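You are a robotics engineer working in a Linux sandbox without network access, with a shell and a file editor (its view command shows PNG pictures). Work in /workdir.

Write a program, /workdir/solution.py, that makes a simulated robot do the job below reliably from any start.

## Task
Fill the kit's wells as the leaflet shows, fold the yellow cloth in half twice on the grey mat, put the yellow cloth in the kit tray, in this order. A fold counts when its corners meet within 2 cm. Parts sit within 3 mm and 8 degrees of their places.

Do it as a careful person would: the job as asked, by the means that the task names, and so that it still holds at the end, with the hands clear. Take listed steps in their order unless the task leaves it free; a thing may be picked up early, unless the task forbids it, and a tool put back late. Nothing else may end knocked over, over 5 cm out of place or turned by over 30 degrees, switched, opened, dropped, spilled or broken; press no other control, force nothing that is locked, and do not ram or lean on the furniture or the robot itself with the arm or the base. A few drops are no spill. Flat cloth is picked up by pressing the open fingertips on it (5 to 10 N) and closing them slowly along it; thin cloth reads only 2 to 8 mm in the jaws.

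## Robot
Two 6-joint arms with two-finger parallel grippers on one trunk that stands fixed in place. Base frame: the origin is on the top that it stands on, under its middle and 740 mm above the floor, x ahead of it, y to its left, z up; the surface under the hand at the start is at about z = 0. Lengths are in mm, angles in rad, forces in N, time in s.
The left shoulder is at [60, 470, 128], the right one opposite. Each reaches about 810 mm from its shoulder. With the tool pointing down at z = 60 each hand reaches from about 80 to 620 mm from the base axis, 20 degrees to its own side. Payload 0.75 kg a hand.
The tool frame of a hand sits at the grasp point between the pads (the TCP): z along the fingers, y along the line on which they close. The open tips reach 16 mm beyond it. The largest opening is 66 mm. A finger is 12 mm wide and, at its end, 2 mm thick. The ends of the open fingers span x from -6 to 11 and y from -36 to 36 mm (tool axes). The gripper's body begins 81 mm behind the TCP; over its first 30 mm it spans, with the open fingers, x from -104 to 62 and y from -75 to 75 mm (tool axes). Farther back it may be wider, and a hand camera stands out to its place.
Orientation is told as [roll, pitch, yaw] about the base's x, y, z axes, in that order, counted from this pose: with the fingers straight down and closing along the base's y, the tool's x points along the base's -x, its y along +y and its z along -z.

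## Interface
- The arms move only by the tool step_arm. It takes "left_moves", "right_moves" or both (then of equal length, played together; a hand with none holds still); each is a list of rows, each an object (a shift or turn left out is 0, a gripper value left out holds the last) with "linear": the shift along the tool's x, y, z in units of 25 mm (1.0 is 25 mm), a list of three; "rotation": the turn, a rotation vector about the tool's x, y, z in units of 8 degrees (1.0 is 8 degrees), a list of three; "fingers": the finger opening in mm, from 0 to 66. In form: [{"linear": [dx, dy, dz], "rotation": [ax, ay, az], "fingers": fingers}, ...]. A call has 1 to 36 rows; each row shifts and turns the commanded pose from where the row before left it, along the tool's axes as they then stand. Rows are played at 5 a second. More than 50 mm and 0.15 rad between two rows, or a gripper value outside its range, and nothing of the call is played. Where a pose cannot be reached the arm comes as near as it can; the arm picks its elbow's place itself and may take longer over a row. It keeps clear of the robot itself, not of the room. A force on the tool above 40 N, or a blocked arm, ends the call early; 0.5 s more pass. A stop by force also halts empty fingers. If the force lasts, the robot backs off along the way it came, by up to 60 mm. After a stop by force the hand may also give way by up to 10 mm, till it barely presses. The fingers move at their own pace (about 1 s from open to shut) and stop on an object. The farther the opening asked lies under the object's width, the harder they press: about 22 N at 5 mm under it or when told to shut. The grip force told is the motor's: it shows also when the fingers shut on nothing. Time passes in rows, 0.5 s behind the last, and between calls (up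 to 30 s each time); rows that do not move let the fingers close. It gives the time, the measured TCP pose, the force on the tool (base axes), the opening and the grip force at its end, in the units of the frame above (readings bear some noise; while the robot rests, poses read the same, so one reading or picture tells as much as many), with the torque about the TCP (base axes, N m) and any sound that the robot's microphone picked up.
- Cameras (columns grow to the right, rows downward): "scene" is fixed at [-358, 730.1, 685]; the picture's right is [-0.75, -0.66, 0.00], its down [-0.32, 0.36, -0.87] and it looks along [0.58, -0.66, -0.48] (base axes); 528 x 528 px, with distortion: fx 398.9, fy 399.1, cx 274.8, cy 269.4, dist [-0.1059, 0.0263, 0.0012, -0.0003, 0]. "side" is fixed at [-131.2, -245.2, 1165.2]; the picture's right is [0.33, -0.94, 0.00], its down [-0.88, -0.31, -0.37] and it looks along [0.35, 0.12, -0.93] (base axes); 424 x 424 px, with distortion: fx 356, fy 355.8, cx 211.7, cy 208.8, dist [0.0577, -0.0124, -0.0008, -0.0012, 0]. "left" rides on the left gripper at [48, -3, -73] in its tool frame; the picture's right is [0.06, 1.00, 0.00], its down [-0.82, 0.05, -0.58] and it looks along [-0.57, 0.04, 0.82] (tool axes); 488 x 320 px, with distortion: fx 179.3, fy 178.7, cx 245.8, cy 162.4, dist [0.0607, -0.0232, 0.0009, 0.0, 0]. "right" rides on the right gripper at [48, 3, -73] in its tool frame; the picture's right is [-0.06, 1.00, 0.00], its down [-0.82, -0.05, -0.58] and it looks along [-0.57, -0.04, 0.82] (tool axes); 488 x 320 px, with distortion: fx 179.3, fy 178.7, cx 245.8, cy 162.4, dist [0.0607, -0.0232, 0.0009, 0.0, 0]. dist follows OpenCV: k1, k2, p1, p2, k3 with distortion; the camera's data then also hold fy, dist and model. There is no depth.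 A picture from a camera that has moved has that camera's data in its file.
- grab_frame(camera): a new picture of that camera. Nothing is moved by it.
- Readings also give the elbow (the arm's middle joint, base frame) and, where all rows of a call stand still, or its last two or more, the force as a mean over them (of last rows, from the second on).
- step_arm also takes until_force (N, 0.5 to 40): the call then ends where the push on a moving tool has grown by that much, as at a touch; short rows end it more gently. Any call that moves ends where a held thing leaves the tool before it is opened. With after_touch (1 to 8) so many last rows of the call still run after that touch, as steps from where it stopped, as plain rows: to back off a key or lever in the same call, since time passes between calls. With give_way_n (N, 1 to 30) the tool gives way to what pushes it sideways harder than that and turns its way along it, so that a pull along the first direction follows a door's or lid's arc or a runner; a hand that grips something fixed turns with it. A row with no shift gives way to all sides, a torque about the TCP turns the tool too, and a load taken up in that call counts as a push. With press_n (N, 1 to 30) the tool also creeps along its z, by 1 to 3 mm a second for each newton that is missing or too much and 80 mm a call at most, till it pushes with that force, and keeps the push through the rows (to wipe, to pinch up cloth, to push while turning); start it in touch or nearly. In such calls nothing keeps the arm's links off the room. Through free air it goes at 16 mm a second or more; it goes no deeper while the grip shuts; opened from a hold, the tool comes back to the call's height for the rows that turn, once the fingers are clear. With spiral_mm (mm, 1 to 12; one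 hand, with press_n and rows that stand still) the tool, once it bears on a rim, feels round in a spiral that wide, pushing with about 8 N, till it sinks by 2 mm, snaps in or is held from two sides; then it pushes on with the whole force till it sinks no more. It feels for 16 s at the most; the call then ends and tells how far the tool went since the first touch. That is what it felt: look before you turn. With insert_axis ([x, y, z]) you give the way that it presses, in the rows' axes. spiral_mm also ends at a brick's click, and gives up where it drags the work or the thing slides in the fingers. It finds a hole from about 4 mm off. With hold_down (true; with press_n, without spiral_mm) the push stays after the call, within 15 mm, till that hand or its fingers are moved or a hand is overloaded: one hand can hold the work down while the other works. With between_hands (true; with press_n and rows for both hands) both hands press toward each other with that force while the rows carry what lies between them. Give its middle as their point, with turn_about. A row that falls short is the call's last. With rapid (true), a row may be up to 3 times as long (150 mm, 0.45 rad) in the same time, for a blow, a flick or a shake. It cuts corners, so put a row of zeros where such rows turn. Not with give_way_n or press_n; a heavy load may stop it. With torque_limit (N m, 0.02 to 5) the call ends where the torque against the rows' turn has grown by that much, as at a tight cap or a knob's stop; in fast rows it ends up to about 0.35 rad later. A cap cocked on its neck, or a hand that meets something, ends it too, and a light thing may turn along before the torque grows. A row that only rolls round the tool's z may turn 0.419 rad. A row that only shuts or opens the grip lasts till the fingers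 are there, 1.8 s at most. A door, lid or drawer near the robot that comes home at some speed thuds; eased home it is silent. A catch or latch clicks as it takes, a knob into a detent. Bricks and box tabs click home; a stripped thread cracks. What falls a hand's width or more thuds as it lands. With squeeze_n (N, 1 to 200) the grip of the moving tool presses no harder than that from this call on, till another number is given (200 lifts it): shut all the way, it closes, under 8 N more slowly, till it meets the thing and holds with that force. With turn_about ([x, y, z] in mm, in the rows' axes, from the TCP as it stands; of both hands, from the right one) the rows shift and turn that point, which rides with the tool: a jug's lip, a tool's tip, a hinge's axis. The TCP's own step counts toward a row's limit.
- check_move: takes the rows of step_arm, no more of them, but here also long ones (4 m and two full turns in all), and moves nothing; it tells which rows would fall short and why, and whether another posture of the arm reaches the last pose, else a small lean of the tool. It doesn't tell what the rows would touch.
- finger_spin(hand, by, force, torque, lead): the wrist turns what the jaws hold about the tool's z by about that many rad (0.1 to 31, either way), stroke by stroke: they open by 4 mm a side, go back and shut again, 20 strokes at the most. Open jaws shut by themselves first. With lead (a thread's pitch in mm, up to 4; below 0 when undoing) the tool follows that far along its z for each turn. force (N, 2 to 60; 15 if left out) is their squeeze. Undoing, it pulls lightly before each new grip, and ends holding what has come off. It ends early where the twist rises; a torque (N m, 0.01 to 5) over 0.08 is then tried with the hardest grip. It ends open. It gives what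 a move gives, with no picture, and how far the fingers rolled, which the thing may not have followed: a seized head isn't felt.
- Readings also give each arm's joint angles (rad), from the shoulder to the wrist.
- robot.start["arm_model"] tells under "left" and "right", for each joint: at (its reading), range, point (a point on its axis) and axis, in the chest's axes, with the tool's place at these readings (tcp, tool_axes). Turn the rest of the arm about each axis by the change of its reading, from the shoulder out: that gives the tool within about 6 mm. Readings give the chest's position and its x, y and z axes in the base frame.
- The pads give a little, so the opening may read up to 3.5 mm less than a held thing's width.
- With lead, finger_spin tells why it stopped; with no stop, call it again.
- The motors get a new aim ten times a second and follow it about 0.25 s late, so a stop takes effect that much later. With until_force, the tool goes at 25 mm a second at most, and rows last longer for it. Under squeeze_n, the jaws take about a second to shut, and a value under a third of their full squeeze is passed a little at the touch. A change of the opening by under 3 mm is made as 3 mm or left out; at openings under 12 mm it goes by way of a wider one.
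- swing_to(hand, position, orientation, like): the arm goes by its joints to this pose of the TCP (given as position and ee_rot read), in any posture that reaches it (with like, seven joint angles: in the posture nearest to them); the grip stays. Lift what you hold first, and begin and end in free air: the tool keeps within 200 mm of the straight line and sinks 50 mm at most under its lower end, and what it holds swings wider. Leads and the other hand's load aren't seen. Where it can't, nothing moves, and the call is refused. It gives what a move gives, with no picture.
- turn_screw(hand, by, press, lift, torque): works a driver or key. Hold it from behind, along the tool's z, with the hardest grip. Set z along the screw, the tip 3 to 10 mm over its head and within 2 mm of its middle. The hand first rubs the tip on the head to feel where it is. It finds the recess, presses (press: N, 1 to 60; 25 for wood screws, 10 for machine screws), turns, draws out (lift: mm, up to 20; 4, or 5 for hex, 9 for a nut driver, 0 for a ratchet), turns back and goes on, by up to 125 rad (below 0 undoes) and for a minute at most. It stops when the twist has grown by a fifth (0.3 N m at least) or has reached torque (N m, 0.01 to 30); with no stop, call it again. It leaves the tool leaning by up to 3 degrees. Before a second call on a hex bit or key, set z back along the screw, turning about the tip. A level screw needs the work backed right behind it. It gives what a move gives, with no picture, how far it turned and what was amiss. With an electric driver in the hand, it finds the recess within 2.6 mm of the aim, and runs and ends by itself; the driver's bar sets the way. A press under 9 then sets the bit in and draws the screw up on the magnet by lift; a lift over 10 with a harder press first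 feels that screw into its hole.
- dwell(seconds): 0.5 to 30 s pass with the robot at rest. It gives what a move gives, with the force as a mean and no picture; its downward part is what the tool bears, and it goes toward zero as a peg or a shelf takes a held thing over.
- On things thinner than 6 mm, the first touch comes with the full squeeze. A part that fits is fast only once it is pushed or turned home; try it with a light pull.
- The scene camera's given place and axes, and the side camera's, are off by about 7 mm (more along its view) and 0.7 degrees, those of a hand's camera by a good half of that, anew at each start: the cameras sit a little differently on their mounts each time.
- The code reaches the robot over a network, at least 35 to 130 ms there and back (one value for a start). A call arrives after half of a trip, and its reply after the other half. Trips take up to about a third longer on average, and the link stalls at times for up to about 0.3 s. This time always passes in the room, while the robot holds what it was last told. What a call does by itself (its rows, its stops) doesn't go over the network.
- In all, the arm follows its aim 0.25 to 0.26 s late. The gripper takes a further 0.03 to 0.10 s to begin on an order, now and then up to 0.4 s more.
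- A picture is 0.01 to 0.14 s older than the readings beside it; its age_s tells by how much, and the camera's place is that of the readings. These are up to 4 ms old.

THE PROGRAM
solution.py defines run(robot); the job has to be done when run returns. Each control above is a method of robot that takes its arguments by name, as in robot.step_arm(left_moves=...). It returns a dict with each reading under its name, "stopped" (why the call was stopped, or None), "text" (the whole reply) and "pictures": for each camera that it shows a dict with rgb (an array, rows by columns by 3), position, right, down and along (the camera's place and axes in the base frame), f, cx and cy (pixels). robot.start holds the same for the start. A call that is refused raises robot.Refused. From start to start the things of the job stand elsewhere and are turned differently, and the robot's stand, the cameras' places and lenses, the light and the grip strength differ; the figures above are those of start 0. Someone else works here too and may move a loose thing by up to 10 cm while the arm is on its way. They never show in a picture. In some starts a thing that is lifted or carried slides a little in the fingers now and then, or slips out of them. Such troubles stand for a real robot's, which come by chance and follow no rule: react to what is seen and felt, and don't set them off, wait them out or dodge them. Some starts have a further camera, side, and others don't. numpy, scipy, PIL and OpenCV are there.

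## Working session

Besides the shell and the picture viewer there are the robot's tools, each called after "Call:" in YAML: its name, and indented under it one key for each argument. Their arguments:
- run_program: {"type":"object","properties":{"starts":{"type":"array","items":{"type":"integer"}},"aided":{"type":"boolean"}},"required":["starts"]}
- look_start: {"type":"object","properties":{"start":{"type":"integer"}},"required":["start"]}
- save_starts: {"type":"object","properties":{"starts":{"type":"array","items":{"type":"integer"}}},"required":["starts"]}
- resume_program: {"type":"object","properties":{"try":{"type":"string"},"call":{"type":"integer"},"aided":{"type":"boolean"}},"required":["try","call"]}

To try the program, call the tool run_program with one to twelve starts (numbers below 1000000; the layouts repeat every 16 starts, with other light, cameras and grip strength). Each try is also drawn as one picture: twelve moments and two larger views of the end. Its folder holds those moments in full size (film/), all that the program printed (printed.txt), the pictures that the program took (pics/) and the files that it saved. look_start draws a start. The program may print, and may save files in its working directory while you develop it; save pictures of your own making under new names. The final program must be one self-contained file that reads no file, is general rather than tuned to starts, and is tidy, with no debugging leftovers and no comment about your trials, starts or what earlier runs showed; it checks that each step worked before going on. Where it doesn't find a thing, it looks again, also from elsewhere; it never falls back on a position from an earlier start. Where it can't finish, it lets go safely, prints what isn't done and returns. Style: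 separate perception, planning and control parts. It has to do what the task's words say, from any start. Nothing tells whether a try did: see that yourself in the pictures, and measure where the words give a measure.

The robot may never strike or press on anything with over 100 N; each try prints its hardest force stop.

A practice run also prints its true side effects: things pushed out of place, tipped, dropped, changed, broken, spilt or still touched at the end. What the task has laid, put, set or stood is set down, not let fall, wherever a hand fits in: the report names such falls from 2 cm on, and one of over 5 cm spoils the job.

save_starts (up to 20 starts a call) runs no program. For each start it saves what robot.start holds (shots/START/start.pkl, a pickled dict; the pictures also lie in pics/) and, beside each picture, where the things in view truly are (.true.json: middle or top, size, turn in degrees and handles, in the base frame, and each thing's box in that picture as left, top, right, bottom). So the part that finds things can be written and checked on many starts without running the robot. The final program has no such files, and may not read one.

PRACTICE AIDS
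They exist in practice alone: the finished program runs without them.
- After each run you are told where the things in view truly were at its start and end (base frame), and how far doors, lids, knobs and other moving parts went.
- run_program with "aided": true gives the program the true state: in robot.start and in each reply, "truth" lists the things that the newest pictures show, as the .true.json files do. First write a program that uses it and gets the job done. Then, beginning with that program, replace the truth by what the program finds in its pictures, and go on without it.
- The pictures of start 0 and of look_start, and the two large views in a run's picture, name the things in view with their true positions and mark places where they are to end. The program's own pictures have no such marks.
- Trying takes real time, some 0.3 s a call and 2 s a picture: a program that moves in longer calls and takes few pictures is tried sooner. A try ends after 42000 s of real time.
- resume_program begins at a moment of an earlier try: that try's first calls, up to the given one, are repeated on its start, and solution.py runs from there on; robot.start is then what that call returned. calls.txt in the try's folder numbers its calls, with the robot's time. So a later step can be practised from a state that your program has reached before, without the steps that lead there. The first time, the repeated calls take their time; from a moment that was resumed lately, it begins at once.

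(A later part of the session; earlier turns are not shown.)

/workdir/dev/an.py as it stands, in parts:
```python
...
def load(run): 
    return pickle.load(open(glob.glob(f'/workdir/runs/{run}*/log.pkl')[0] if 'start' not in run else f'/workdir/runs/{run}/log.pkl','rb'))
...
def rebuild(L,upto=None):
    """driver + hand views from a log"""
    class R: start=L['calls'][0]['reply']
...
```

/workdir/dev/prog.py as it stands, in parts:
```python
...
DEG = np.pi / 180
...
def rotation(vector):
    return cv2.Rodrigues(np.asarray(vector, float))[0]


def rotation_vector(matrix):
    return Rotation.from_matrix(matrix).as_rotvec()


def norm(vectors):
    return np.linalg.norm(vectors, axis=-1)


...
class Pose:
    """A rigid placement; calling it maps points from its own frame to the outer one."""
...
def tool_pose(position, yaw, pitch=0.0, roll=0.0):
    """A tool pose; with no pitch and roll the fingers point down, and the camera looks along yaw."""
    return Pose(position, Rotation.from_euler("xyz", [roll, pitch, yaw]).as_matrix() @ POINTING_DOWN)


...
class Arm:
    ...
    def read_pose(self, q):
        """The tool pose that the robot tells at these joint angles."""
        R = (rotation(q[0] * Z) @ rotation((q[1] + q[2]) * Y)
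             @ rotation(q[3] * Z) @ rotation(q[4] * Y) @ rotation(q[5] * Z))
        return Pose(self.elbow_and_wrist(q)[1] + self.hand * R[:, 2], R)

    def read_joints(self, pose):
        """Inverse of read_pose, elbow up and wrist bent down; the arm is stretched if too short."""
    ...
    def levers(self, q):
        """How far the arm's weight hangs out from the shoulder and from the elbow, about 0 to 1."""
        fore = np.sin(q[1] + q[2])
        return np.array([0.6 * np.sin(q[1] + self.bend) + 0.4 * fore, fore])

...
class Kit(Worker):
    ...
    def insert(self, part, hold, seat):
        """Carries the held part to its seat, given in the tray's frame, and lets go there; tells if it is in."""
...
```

```bash
cd /workdir && cat > dev/stiff.py <<'E'
import sys; sys.path.insert(0,'/workdir/dev')
from an import *
def jac(arm,q):
    p=arm.read_pose(q); J=[]
    for d in np.eye(6)*1e-5:
        n=arm.read_pose(q+d); J.append(np.r_[(n.p-p.p)/1000,rotation_vector(n.R@p.R.T)]/1e-5)
    return np.array(J)
for run in sys.argv[1:]:
  L=load(run)
  for name in ('left','right'):
    arm=L['keep']['arms'][name]; cmd=None; D=[];T=[];V=[]
    for c in L['calls']:
        r=c['reply']; kw=c['kw']
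        if name+'_position' not in r: continue
        e=r[name+'_ee_rot']; read=tool_pose(r[name+'_position'],e[2],e[1],e[0])
        if c['name']=='swing_to' and kw['hand']==name: o=kw['orientation']; cmd=tool_pose(kw['position'],o[2],o[1],o[0])
        rows=kw.get(name+'_moves')
        if not rows or cmd is None: continue
        for x in rows: cmd=cmd*Pose(np.array(x.get('linear',[0,0,0]))*25,rotation(np.array(x.get('rotation',[0,0,0]))*8*DEG))
        if r['stopped'] or 'press_n' in kw: break
        q=arm.read_joints(read); D.append(arm.read_joints(cmd)-q); T.append(jac(arm,q)@np.r_[r[name+'_wrist_force'],r[name+'_wrist_torque']]); V.append(np.r_[0,arm.levers(q),0,0,0])
    D,T,V=map(np.array,(D,T,V)); out=[]
    for j in range(6):
        A=np.c_[T[:,j],np.ones(len(T)),V[:,j]]; x=np.linalg.lstsq(A,D[:,j]*1e3,rcond=None)[0]; out.append('%.1f(%.1f %.0f|%.1f)'%(x[0],x[1],x[2],np.std(A@x-D[:,j]*1e3)))
    print(run,name,len(D),*out,'| T90',np.percentile(abs(T),90,0).round(2).tolist())
E
python3 dev/stiff.py 018_start32 018_start35 018_start40 019_start33 019_start41
```

```text
018_start32 left 17 -11.0(2.5 0|5.1) 0.0(0.6 -23|9.5) -4.0(17.5 -27|3.3) -5.2(-1.3 0|3.6) 1.2(-0.5 0|4.4) -72.2(2.4 0|5.1) | T90 [0.48, 1.33, 2.57, 0.31, 1.64, 0.09]
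018_start32 right 19 -14.1(1.4 0|4.4) -5.6(-13.3 2|7.3) -5.0(60.7 -71|3.4) 2.4(1.1 0|1.9) 1.9(0.1 0|4.2) -61.8(-0.6 0|3.8) | T90 [0.29, 0.88, 2.04, 0.32, 1.19, 0.11]
018_start35 left 17 -4.2(3.8 0|5.2) -2.3(-12.5 14|10.8) -7.0(-59.8 49|7.9) 0.3(-2.8 0|3.4) 4.0(0.7 0|4.6) -67.0(1.9 0|5.3) | T90 [0.39, 1.31, 2.54, 0.24, 1.56, 0.12]
018_start35 right 18 -10.9(-0.3 0|4.0) -6.2(-12.7 7|7.6) -3.2(93.4 -104|5.1) 0.4(1.1 0|2.7) 1.2(-0.3 0|4.9) -64.1(0.3 0|2.8) | T90 [0.41, 1.25, 2.57, 0.28, 1.85, 0.11]
018_start40 left 18 -10.4(-5.2 0|3.7) -6.5(19.1 -55|17.3) -2.9(120.8 -130|24.5) -5.1(0.5 0|3.0) 2.4(-8.3 0|13.5) -77.5(-2.6 0|3.8) | T90 [0.5, 1.41, 2.86, 0.26, 1.84, 0.12]
018_start40 right 20 -3.8(0.8 0|5.2) -1.6(-0.5 -19|8.1) -4.3(-12.8 4|3.4) -0.1(0.7 0|3.2) 0.4(-0.4 0|2.4) -68.9(0.7 0|6.1) | T90 [0.57, 1.26, 2.93, 0.33, 1.93, 0.11]
019_start33 left 13 -11.2(-2.5 0|2.8) -8.6(-28.0 39|6.5) -3.4(26.9 -38|3.5) -6.4(-0.9 0|2.4) 1.4(-0.7 0|4.1) -82.1(-0.9 0|3.6) | T90 [0.46, 0.88, 2.4, 0.23, 1.27, 0.1]
019_start33 right 10 -18.4(1.3 0|3.6) 3.8(-10.1 4|8.1) -6.4(-69.3 62|2.9) 2.1(0.4 0|3.5) 1.9(1.0 0|4.1) -74.8(1.2 0|2.3) | T90 [0.43, 0.64, 2.12, 0.27, 1.18, 0.09]
019_start41 left 13 -9.1(-1.6 0|3.6) -5.5(-0.3 -21|10.5) -5.7(-5.9 -3|4.3) -12.7(-0.2 0|3.2) 2.3(0.0 0|3.0) -78.4(1.9 0|4.2) | T90 [0.49, 0.92, 2.53, 0.21, 1.63, 0.09]
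019_start41 right 13 -12.3(3.2 0|5.7) -1.5(-6.7 -2|5.3) -3.6(-112.7 107|7.1) -7.7(-1.9 0|3.5) -1.5(0.7 0|5.6) -92.0(2.5 0|5.3) | T90 [0.6, 1.06, 2.22, 0.23, 1.51, 0.08]
```

```bash
cd /workdir && cat > /tmp/t.py <<'E'
import sys; sys.path.insert(0,'/workdir/dev')
from an import *
np.set_printoptions(precision=1,suppress=True)
def jac(arm,q):
    p=arm.read_pose(q); J=[]
    for d in np.eye(6)*1e-5:
        n=arm.read_pose(q+d); J.append(np.r_[(n.p-p.p)/1000,rotation_vector(n.R@p.R.T)]/1e-5)
    return np.array(J)
n=0
for run in ['012_start%d'%k for k in range(12)]:
  L=load(run)
  for name in ('left','right'):
    arm=L['keep']['arms'][name] if 'arms' in L['keep'] else rebuild(L)[0].arms[name]; cmd=None
    for c in L['calls']:
        r=c['reply']; kw=c['kw']
        if name+'_position' not in r: continue
        e=r[name+'_ee_rot']; read=tool_pose(r[name+'_position'],e[2],e[1],e[0])
        if c['name']=='swing_to' and kw['hand']==name: o=kw['orientation']; cmd=tool_pose(kw['position'],o[2],o[1],o[0])
        rows=kw.get(name+'_moves')
        if not rows: continue
        if cmd is not None:
            for x in rows: cmd=cmd*Pose(np.array(x.get('linear',[0,0,0]))*25,rotation(np.array(x.get('rotation',[0,0,0]))*8*DEG))
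        if r['stopped'] and 'row\'s line' in r['stopped']: cmd=None; continue
        if r['stopped'] or 'press_n' in kw: cmd=read; continue
        F=np.array(r[name+'_wrist_force'])
        if cmd is not None and F[2]>7 and n<28:
            q=arm.read_joints(read); d=arm.read_joints(cmd)-q; t=-jac(arm,q)@np.r_[F,r[name+'_wrist_torque']]; n+=1
            print(run[4:],name[0],'F',F,'dp',cmd.p-read.p,'dq',(d*1e3).round(),'tau',t,'reach',round(norm((read.p-arm.shoulder)[:2])))
E
python3 /tmp/t.py
```

```text
start0 l F [-2.   3.  18.9] dp [ 0.4  1.5 -5.1] dq [  2.   9.   8.   2. -15.  -8.] tau [ 0.4  6.4  3.   0.2 -0.7 -0.1] reach 370
start0 l F [-1.6 -1.  12.7] dp [ 2.6  7.4 -5.6] dq [11.  8. 10.  9.  4.  2.] tau [0.5 4.8 3.3 0.5 0.3 0.2] reach 375
start0 l F [-0.4  2.6 26.1] dp [-3.1  0.2 -7.4] dq [ -6.  18.   7.  -4. -15.  -1.] tau [-0.4  7.1  4.  -0.3 -1.3 -0. ] reach 323
start0 l F [-3.1  4.9 21.6] dp [-3.7  0.7 -7.3] dq [-7. 18.  6. -4. -9. -0.] tau [-0.2  6.2  2.5 -0.1 -1.1  0.1] reach 324
start0 l F [-1.7  1.5 17.1] dp [-2.1 -0.3 -3.6] dq [ -6.   7.   7.   1. -13.  -1.] tau [-0.   4.7  2.9  0.1 -0.3  0.1] reach 290
start0 l F [ 2.  -1.1 11.7] dp [-5.   3.4 -3.8] dq [-6.  6.  9.  0.  8. -3.] tau [-0.2  3.9  3.7 -0.2  0.8 -0. ] reach 295
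start0 l F [-4.3  4.1 19.3] dp [-1.4 -1.3 -4.6] dq [ -8.  11.   7.   3. -19.  -6.] tau [-0.   4.5  1.4 -0.2 -1.5 -0. ] reach 287
start0 l F [-2.2  3.3 20.8] dp [-2.7  1.4 -8.3] dq [ -8.  22.  11.   9. -21. -15.] tau [-0.   4.7  2.4  0.  -1.2 -0.2] reach 273
start0 l F [-3.6 -1.9 18.1] dp [-1.   7.8 -8.5] dq [16. 23. 11.  4. -4.  7.] tau [ 1.   4.6  3.2  0.7 -0.4  0.1] reach 277
start0 l F [-4.5  4.2 35. ] dp [ -2.2   2.5 -10.5] dq [  3.  31.  14.  -0. -31.  -3.] tau [-0.   7.   3.8 -0.  -2.2 -0.2] reach 253
start0 l F [-6.1  2.3 31.7] dp [ -0.5   5.6 -10.6] dq [ 15.  34.  11.   4. -23.   4.] tau [ 0.4  6.7  3.7  0.3 -1.6  0. ] reach 254
start0 l F [-5.8  5.4 33.5] dp [ -2.    0.8 -10.3] dq [ -2.  33.  10.   2. -30.  -4.] tau [-0.2  6.7  3.2  0.2 -2.2 -0.2] reach 250
start0 l F [-8.1 -2.5 25.8] dp [ -1.2  10.1 -10.3] dq [ 19.  31.  13.  24. -13.  -4.] tau [ 1.6  5.6  3.   1.  -1.2  0.1] reach 254
start0 l F [-7.   5.6 31. ] dp [-2.3  0.7 -9.3] dq [ -5.  28.  10.   8. -26.  -9.] tau [-0.3  6.5  2.5 -0.  -2.2 -0.3] reach 261
start0 l F [-3.8 -5.5 24.3] dp [-2.1 10.9 -9.7] dq [23. 29. 10. 21. -4.  1.] tau [ 1.6  5.9  4.5  1.1 -0.4  0.1] reach 265
start0 l F [-7.5  2.8 29.2] dp [-2.5  3.2 -9.7] dq [  3.  28.   9.   5. -15.  -4.] tau [ 0.1  7.2  3.  -0.1 -1.6  0.2] reach 285
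start0 l F [-1.   1.1 22.6] dp [ -7.2   2.9 -10. ] dq [-4. 27. 11.  3.  1. -4.] tau [-0.1  6.1  4.2 -0.2 -0.3 -0. ] reach 289
start1 l F [-1.  -0.2 12.4] dp [-0.1 -0.2 -1. ] dq [ -3.   0.   5.   6. -10.  -5.] tau [ 0.3  4.   2.6  0.3 -0.2  0. ] reach 335
start1 l F [-0.1 -1.5 11.2] dp [-0.3  1.5 -1.3] dq [-1.  1.  4.  5. -2. -7.] tau [0.2 3.8 2.9 0.1 0.1 0. ] reach 336
start1 l F [-4.6  6.3 29.4] dp [-1.3  2.7 -6.5] dq [ -1.  21.   7.   5. -12. -12.] tau [ 0.2  6.4  3.   0.3 -1.4 -0.2] reach 246
start1 l F [-2.7  3.5 25.4] dp [-2.4  4.4 -8. ] dq [  2.  21.  14.   2. -18.  -5.] tau [ 0.2  5.6  3.5  0.1 -0.8 -0.2] reach 238
start1 l F [-4.4  5.7 30.9] dp [ -1.7   3.9 -10. ] dq [  5.  28.  14.  -1. -26.   4.] tau [ 0.   6.6  3.   0.2 -1.9 -0.1] reach 252
start1 l F [-5.7  1.8 22.9] dp [  0.1   9.6 -10. ] dq [ 18.  27.  16.  11. -12.  -0.] tau [ 0.9  5.1  2.6  0.5 -1.1  0. ] reach 255
start1 l F [-2.3  4.7 23.2] dp [-3.4  3.1 -6.8] dq [ -2.  22.  10.   1. -10.  -5.] tau [-0.3  4.5  2.6 -0.1 -1.1 -0.1] reach 224
start1 l F [-2.2 -0.4 16.1] dp [-3.6  9.2 -6.8] dq [ 9. 17. 15. 13.  5. -3.] tau [ 0.4  3.6  2.9  0.4 -0.1  0.1] reach 228
start1 l F [-3.4  3.8 22.9] dp [-2.6  2.4 -6.8] dq [ -3.  22.   9.   6. -15. -14.] tau [-0.   4.5  2.6  0.  -1.  -0.1] reach 222
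start1 l F [-0.5 -0.3 18.4] dp [-4.7  5.8 -7. ] dq [ 4. 19. 14.  3. -3. -1.] tau [ 0.1  4.   3.7  0.1 -0.1 -0. ] reach 225
start1 l F [ 0.3  1.7 10.3] dp [-2.3  0.9 -4. ] dq [-5. 16.  4.  3. -5. -8.] tau [-0.3  2.   1.7 -0.2 -0.3 -0.1] reach 209
```

```bash
cd /workdir; ls; wc -l src/*.py; ls runs | tail -20
```

```text
dev
exps
old
pics
runs
shots
solution.py
src
start0
   246 src/10_geometry.py
    55 src/20_parts.py
   221 src/30_views.py
   173 src/35_scene.py
   119 src/40_find_parts.py
   119 src/45_find_cloth.py
   225 src/50_paths.py
   306 src/55_cloth_plans.py
   222 src/60_control.py
    36 src/80_job.py
   125 src/82_kit.py
   158 src/84_cloth.py
  2005 total
018_start39
018_start40
018_start41
018_start42
018_start43
019_start32
019_start33
019_start34
019_start35
019_start36
019_start37
019_start38
019_start39
019_start40
019_start41
019_start42
019_start43
020_start20
021_start20
022_start20
```

```bash
cd /workdir; cat src/60_control.py
```

```text
# ======================================================================================
# Control: moving the hands
# ======================================================================================

ROW_SHIFT, ROW_TURN, MOST_ROWS = 25.0, 8 * DEG, 36
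OTHER = {"left": "right", "right": "left"}


class Hand:
    """One arm as it is driven: where it is, and what it has been told.

    The joints stop short of their aim by their friction and hang below it by the arm's weight, so
    the pose that is commanded leads the wanted one by both.
    """

    PLAY = np.array([4.5, 8, 8, 0.5, 1, 5]) * 1e-3

    def __init__(self, name, start):
        self.name = name
        self.arm = Arm(start["arm_model"][name], np.array(start["chest position"]))
        self.take(start)
        self.arm.mount = self.read.inverse() * View(start["pictures"][name]).read_pose
        self.command = self.read
        self.lead, self.bias = np.zeros(6), np.zeros(6)
        self.aim = self.joints

    def take(self, reply):
        roll, pitch, yaw = reply[self.name + "_ee_rot"]
        self.read = tool_pose(reply[self.name + "_position"], yaw, pitch, roll)
        self.joints = self.arm.read_joints(self.read)
        self.gap = reply[self.name + "_finger_gap"]
        self.force = np.array(reply[self.name + "_wrist_force"])

    @property
    def pose(self):
        """Where the tool truly is."""
        return self.arm.true_pose(self.joints)

    @property
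    def goal(self):
        """Where the tool was last meant to be."""
        return self.arm.true_pose(self.aim)

    @property
    def surfaces(self):
        return self.arm.surfaces(self.joints, hand_points(self.gap))

    def sag(self, q):
        return np.array([0, 0.002 + 0.018 * self.arm.levers(q)[0], 0.010, 0, 0, 0])

    def row_to(self, q):
        """The row that brings the joints from their last aim to q, or as far toward it as a row can."""
        self.lead = np.clip(self.lead + 5 * (q - self.aim), -self.PLAY, self.PLAY)
        self.aim = q
        step = self.command.inverse() * self.arm.read_pose(self.arm.within_reach(q + self.lead + self.bias - self.sag(q)))
        shift, turn = step.p, rotation_vector(step.R)
        share = 1 / max(norm(shift) / 49.5, norm(turn) / 0.148, 1)
        self.command = self.command * Pose(share * shift, rotation(share * turn))
        return {"linear": (share * shift / ROW_SHIFT).tolist(), "rotation": (share * turn / ROW_TURN).tolist()}

    def restart(self, command):
        """Goes on from where the joints are, the robot's commanded pose being this one."""
        self.command, self.aim = command, self.joints
        self.lead, self.bias = np.zeros(6), np.zeros(6)

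    def accept(self):
        """Takes the place where the joints have come to rest as their aim, without moving them."""
        self.bias = self.arm.read_joints(self.command) - self.joints - self.lead + self.sag(self.joints)
        self.aim = self.joints


class Driver:
    """Plays paths of true tool poses on the robot and takes pictures."""

    def __init__(self, robot):
        self.robot = robot
        self.hands = {name: Hand(name, robot.start) for name in ("left", "right")}
        self.arms = {name: hand.arm for name, hand in self.hands.items()}
        self.fixed_cameras = [name for name in robot.start["pictures"] if name not in self.hands]

    def take(self, reply):
        for hand in self.hands.values():
            hand.take(reply)
        return reply

    def look(self, camera):
        view = View(self.robot.grab_frame(camera=camera)["pictures"][camera])
        if camera in self.hands:
            hand = self.hands[camera]
            view.hand, view.gap = camera, hand.gap
            view.joints = hand.arm.read_joints(view.read_pose * hand.arm.mount.inverse())
            view.pose = hand.arm.true_pose(view.joints) * hand.arm.true_mount()
            view.hide_fingers(hand.arm.true_mount())
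            view.hide_small(self.hands[OTHER[camera]].surfaces[0], 16)
        return view

    def synchronise(self, name):
        """Makes the commanded pose known again, by a swing to where the hand is."""
        hand = self.hands[name]
        hand.restart(hand.arm.read_pose(hand.arm.within_reach(hand.joints - hand.sag(hand.joints))))
        angles = Rotation.from_matrix(hand.command.R @ POINTING_DOWN).as_euler("xyz")
        try:
            self.take(self.robot.swing_to(hand=name, position=hand.command.p.tolist(), orientation=angles.tolist()))
        except self.robot.Refused:
            LOG("refused sync")

    def play(self, paths, gaps=None, **options):
        """Plays lists of joint angles, one for each row, and gives why that was stopped, if it was.

        gaps gives a hand's opening, or a list of openings for the rows.
        """
        count = max(len(path) for path in paths.values())
        for first in range(0, count, MOST_ROWS):
            moves, commanded = {}, {}
            for name, path in paths.items():
                hand, rows = self.hands[name], []
                commanded[name] = [hand.command]
                for index in range(first, min(first + MOST_ROWS, count)):
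                    rows.append(hand.row_to(path[min(index, len(path) - 1)]))
                    commanded[name].append(hand.command)
                    if gaps and name in gaps:
                        openings = np.atleast_1d(gaps[name])
                        rows[-1]["fingers"] = float(np.clip(openings[min(index, len(openings) - 1)], 0, FULL_GAP))
                moves[name + "_moves"] = rows
            reply = self.take(self.robot.step_arm(**moves, **options))
            stopped = reply["stopped"]
            if stopped or "press_n" in options:
                for name in paths:
                    hand = self.hands[name]
                    on_line = stopped and "on the row's line" in stopped
                    hand.restart(nearest_on_path(commanded[name], hand.read.p) if on_line else hand.read)
                return stopped
            short = [name for name in paths if any(key.startswith(name + " hand out of reach") for key in reply)]
            for name in short:
                LOG("SHORT", [v for k, v in reply.items() if "out of reach" in k])
                self.synchronise(name)
            if short:
                return "out of reach"
        return None

    def move(self, routes, speed=200.0, gaps=None, rest=0, **options):
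        """Moves hands together along straight lines through poses, and waits rest rows."""
        routes = {name: [self.hands[name].goal] + (route if isinstance(route, list) else [route]) for name, route in routes.items()}
        paths = joint_paths(self.arms, routes, speed)
        return self.play({name: path + path[-1:] * rest for name, path in paths.items()}, gaps, **options)

    def swing(self, scene, name, pose, gap):
        """Takes a hand that stands free to a pose, keeping clear of all things and of the other arm."""
        hand = self.hands[name]
        rows = free_swing(hand.arm, scene, hand.aim, hand.arm.joints(pose), hand_points(max(gap, hand.gap)), self.hands[OTHER[name]].surfaces)
        return self.play({name: rows}, {name: gap})

    def settle(self, goals, point=TIP, tolerance=0.6, tries=3, upright=0.3):
        """Corrects hands that stand free near their goals till a point of the tool is within tolerance; its height counts by upright."""
        for _ in range(tries):
            off = {}
            for name, goal in goals.items():
                self.hands[name].accept()
                miss = self.hands[name].pose(point) - goal(point)
                if norm(miss * [1, 1, upright]) > tolerance:
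                    off[name] = goal if upright else goal.shifted(np.clip(miss[2], -3, 3) * Z)
            if not off:
                return
            self.move(off, speed=20)

    def grip(self, gaps, **options):
        """Opens or shuts fingers where the hands stand."""
        self.take(self.robot.step_arm(**{name + "_moves": [{"fingers": float(gap)}] for name, gap in gaps.items()}, **options))

    def slide_fingers(self, sides, gap, **options):
        """Opens or shuts hands slowly, moving each so that its finger on one side (1 or -1, along y) stays put, or rises to keep the other up."""
        hands = {name: self.hands[name] for name in sides}
        starts = {name: (hand.goal, hand.gap) for name, hand in hands.items()}

        def pose_at(name, opening):
            start, first = starts[name]
            shift = sides[name] * (first - opening) / 2 * start.R[:, 1]
            return start.shifted(shift + max(-2 * shift[2], 0) * (opening > first) * Z)

        for _ in range(4):
            count = 2 + int(max(abs(gap - hand.gap) for hand in hands.values()) / 4.5)
            openings = {name: np.r_[np.linspace(hand.gap, gap, count)[1:], gap] for name, hand in hands.items()}
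            paths = {name: [hand.arm.joints(pose_at(name, opening)) for opening in openings[name]] for name, hand in hands.items()}
            if not self.play(paths, openings, **options):
                return

    def press(self, names, force):
        """Presses fingertips that stand just above the table onto it."""
        self.play({name: [self.hands[name].aim] * 4 for name in names}, press_n=force)
        for name in names:
            self.hands[name].accept()


class Worker:
    """Moves one hand about among the things on the table."""

    def __init__(self, driver, scene, name):
        self.driver, self.scene, self.name = driver, scene, name
        self.hand = driver.hands[name]
        self.load = np.zeros((0, 3))

    def move(self, route, gap=None, **options):
        return self.driver.move({self.name: route}, gaps=None if gap is None else {self.name: gap}, **options)

    def travel(self, goal, gap=None, without=()):
        """Brings the hand over all things to the goal, or as near above it as there is room."""
        body = np.r_[hand_points(gap or self.hand.gap), hand_points(self.hand.gap), self.load]
        route = route_over(self.hand.arm, self.scene, self.hand.goal, goal, body, 14, without)
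        if route[0].p[2] > self.hand.goal.p[2] + 3:
            self.move(route[0], speed=120)
        return self.move(route[1:], gap)

    def look_round(self, spots, gap=None, without=()):
        """Views of these spots of the table, each from two sides and from above all parts."""
        views = []
        for spot in spots:
            for pose in lookouts(self.hand.arm, spot):
                self.travel(pose, gap, without)
                views.append(self.driver.look(self.name))
        return views
```

```bash
cd /workdir; cat src/84_cloth.py
```

```text
# ======================================================================================
# The job: the cloth
# ======================================================================================

PARKS = {"left": tool_pose([300, 400, 230], -60 * DEG), "right": tool_pose([260, -330, 230], 45 * DEG)}


class Grips:
    """The hands as they pinch, carry and release the cloth."""

    def __init__(self, driver, scene):
        self.driver, self.scene, self.hands = driver, scene, driver.hands

    def park(self, name):
        if norm(self.hands[name].goal.p - PARKS[name].p) > 30:
            self.driver.swing(self.scene, name, PARKS[name], FULL_GAP)

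    def approach(self, sweeps, outline):
        """Brings the hands above their pinches; tells if the cloth still lies there."""
        if "right" not in sweeps:
            self.park("right")
        elif norm((self.hands["left"].goal.p - sweeps["right"].poses[0].p)[:2]) < 300:
            self.park("left")
        for name in sorted(sweeps, reverse=True):
            self.driver.swing(self.scene, name, sweeps[name].poses[0].shifted(HOVER * Z), sweeps[name].gap)
        return not any([outline.has_moved(self.driver.look(name)) for name in sweeps])

    def pinch(self, sweeps, tolerance, keep=0, force=7):
        """Presses the open fingertips on the cloth and shuts them along it; tells if all hands hold it."""
        above = {name: sweep.poses[0].shifted(12 * Z) for name, sweep in sweeps.items()}
        self.driver.move({name: pose.shifted(20 * Z) for name, pose in above.items()}, speed=120)
        for name in sweeps:
            self.hands[name].accept()
        if self.driver.move(above, speed=50):
            raise Hindered("a hand met something")
        self.driver.settle(above, tolerance=tolerance, tries=4, upright=0)
        self.driver.press(sweeps, force)
        touched = {name: sweep.poses[0].inverse()(self.hands[name].pose(TIP)) - TIP for name, sweep in sweeps.items()}
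        self.driver.slide_fingers({name: keep * sweep.side for name, sweep in sweeps.items()}, 0, press_n=force)
        LOG("pinched", {name: (touched[name] * [1, -sweeps[name].side, -1], round(self.hands[name].force[2]), self.hands[name].gap) for name in sweeps})
        return self.hold(sweeps)

    def hold(self, names):
        return all(self.hands[name].gap > 0.7 for name in names)

    def carry(self, sweeps, first, last=None, speed=110):
        """Takes the hands through some of their stops together, to the end even if the cloth slips from one."""
        routes = {name: sweep.poses[first:last] for name, sweep in sweeps.items()}
        for _ in range(4):
            if not self.driver.move(routes, speed):
                return
            passed = min(np.argmin([norm(pose.p - self.hands[name].pose.p) for pose in route]) for name, route in routes.items())
            routes = {name: route[passed:] for name, route in routes.items()}

    def land(self, sweeps):
        """Corrects the height at which the hands have come to rest."""
        self.driver.settle({name: sweep.poses[-1] for name, sweep in sweeps.items()}, tolerance=1.5, tries=2, upright=1)
        LOG("landed", {name: (self.hands[name].pose(TIP) - sweep.poses[-1](TIP), self.hands[name].gap) for name, sweep in sweeps.items()})

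    def lift(self, names):
        self.driver.move({name: self.hands[name].goal.shifted(70 * Z) for name in names}, speed=80)

    def open_out(self, sweeps):
        """Opens the outer fingers, so that the pinched ridges lie flat again."""
        if P_.release == 1:
            self.driver.press(sweeps, 2)
        self.driver.slide_fingers({name: (P_.release != 2) * sweep.side for name, sweep in sweeps.items()}, P_.gap + 4)
        self.lift(sweeps)

    def draw_off(self, sweeps):
        """Opens the hands a little and draws them on, so that the pinched ridge falls over as a fold."""
        self.driver.grip(dict.fromkeys(sweeps, 14))
        self.driver.move({name: self.hands[name].goal.shifted(3 * Z - 30 * sweep.side * unit(sweep.poses[-1].R[:, 1] * [1, 1, 0]))
                          for name, sweep in sweeps.items()}, speed=60)
        self.lift(sweeps)


class Cloth:
    """Spreads and folds the cloth, and lays it in the tray."""

    def __init__(self, driver, scene, views):
        self.driver, self.scene, self.arms = driver, scene, driver.arms
        self.grips = Grips(driver, scene)
        self.square = place_for_square(scene)
        self.outline = Outline(views, scene, scene.mat.p, 500, 4)

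    def look(self, spot, spread, name="left"):
        """Finds the cloth's outline round a spot."""
        self.grips.park(OTHER[name])
        views = []
        for _ in range(3):
            for pose in cloth_lookouts(self.arms[name], spot, spread):
                self.driver.swing(self.scene, name, pose, FULL_GAP)
                views.append(self.driver.look(name))
            self.outline = Outline(views, self.scene, spot, 400, 2)
            if self.outline.sure.mean() > 0.97:
                break
            spot = self.outline.points[~self.outline.sure].mean(0)
        LOOKED(self, len(views))

    def is_flat(self):
        sides, stray = self.outline.sides()
        return sides.min() > 286 and sides.max() < 312 and stray < 12

    def take(self, sweeps, *manner):
        """Pinches the cloth; tells if all hands hold it, and else leaves them clear of it."""
        if not (sweeps and self.grips.approach(sweeps, self.outline)):
            return False
        if self.grips.pinch(sweeps, *manner):
            return True
        LOG("MISSED")
        self.driver.slide_fingers(dict.fromkeys(sweeps, 0), P_.gap)
        self.grips.lift(sweeps)
        return False

    def flatten(self):
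        """Draws the cloth out by one corner, then spreads it by two, till it lies flat."""
        failures = 0
        for _ in range(P_.rounds):
            if self.is_flat():
                return True
            spread = self.outline.area > 0.4 * CLOTH_SIDE ** 2 and plan_spread(self.arms, self.scene, self.outline, self.square, failures // 2)
            sweeps = spread[0] if spread else plan_drag(self.arms, self.scene, self.outline, self.square, failures // 2 * 5)
            failures += 1
            try:
                if self.take(sweeps, 2.0):
                    failures = 0
                    SNAP("open pinch", None, tuple(sweeps))
                    self.grips.carry(sweeps, 1, 4, speed=150)
                    SNAP("open hang", self.square, tuple(sweeps))
                    self.grips.carry(sweeps, 4)
                    self.grips.land(sweeps)
                    self.grips.open_out(sweeps)
            except Hindered as reason:
                LOG("HINDERED", reason)
                self.grips.lift(sweeps)
            self.look(self.square.p, 150)
        return self.is_flat()

    def lay(self, sweeps, tag, *manner):
        if not self.take(sweeps, *manner):
            return False
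        SNAP(tag + " pinch", placed(0, 0, 0), tuple(sweeps))
        self.grips.carry(sweeps, 1, -3, speed=100)
        SNAP(tag + " hang", placed(0, 0, 0), tuple(sweeps))
        self.grips.carry(sweeps, -3, speed=100)
        self.grips.land(sweeps)
        SNAP(tag + " land", placed(0, 0, 0), tuple(sweeps))
        self.grips.draw_off(sweeps)
        return True

    def fold(self, first):
        sweeps = plan_fold(self.arms, self.scene, self.outline, first)
        done = self.lay(sweeps, f"fold{2 - first}", 0.8)
        self.look(np.array([200, 80 if first else 30, 0]) if done else self.outline.centre, 90)
        return done
```

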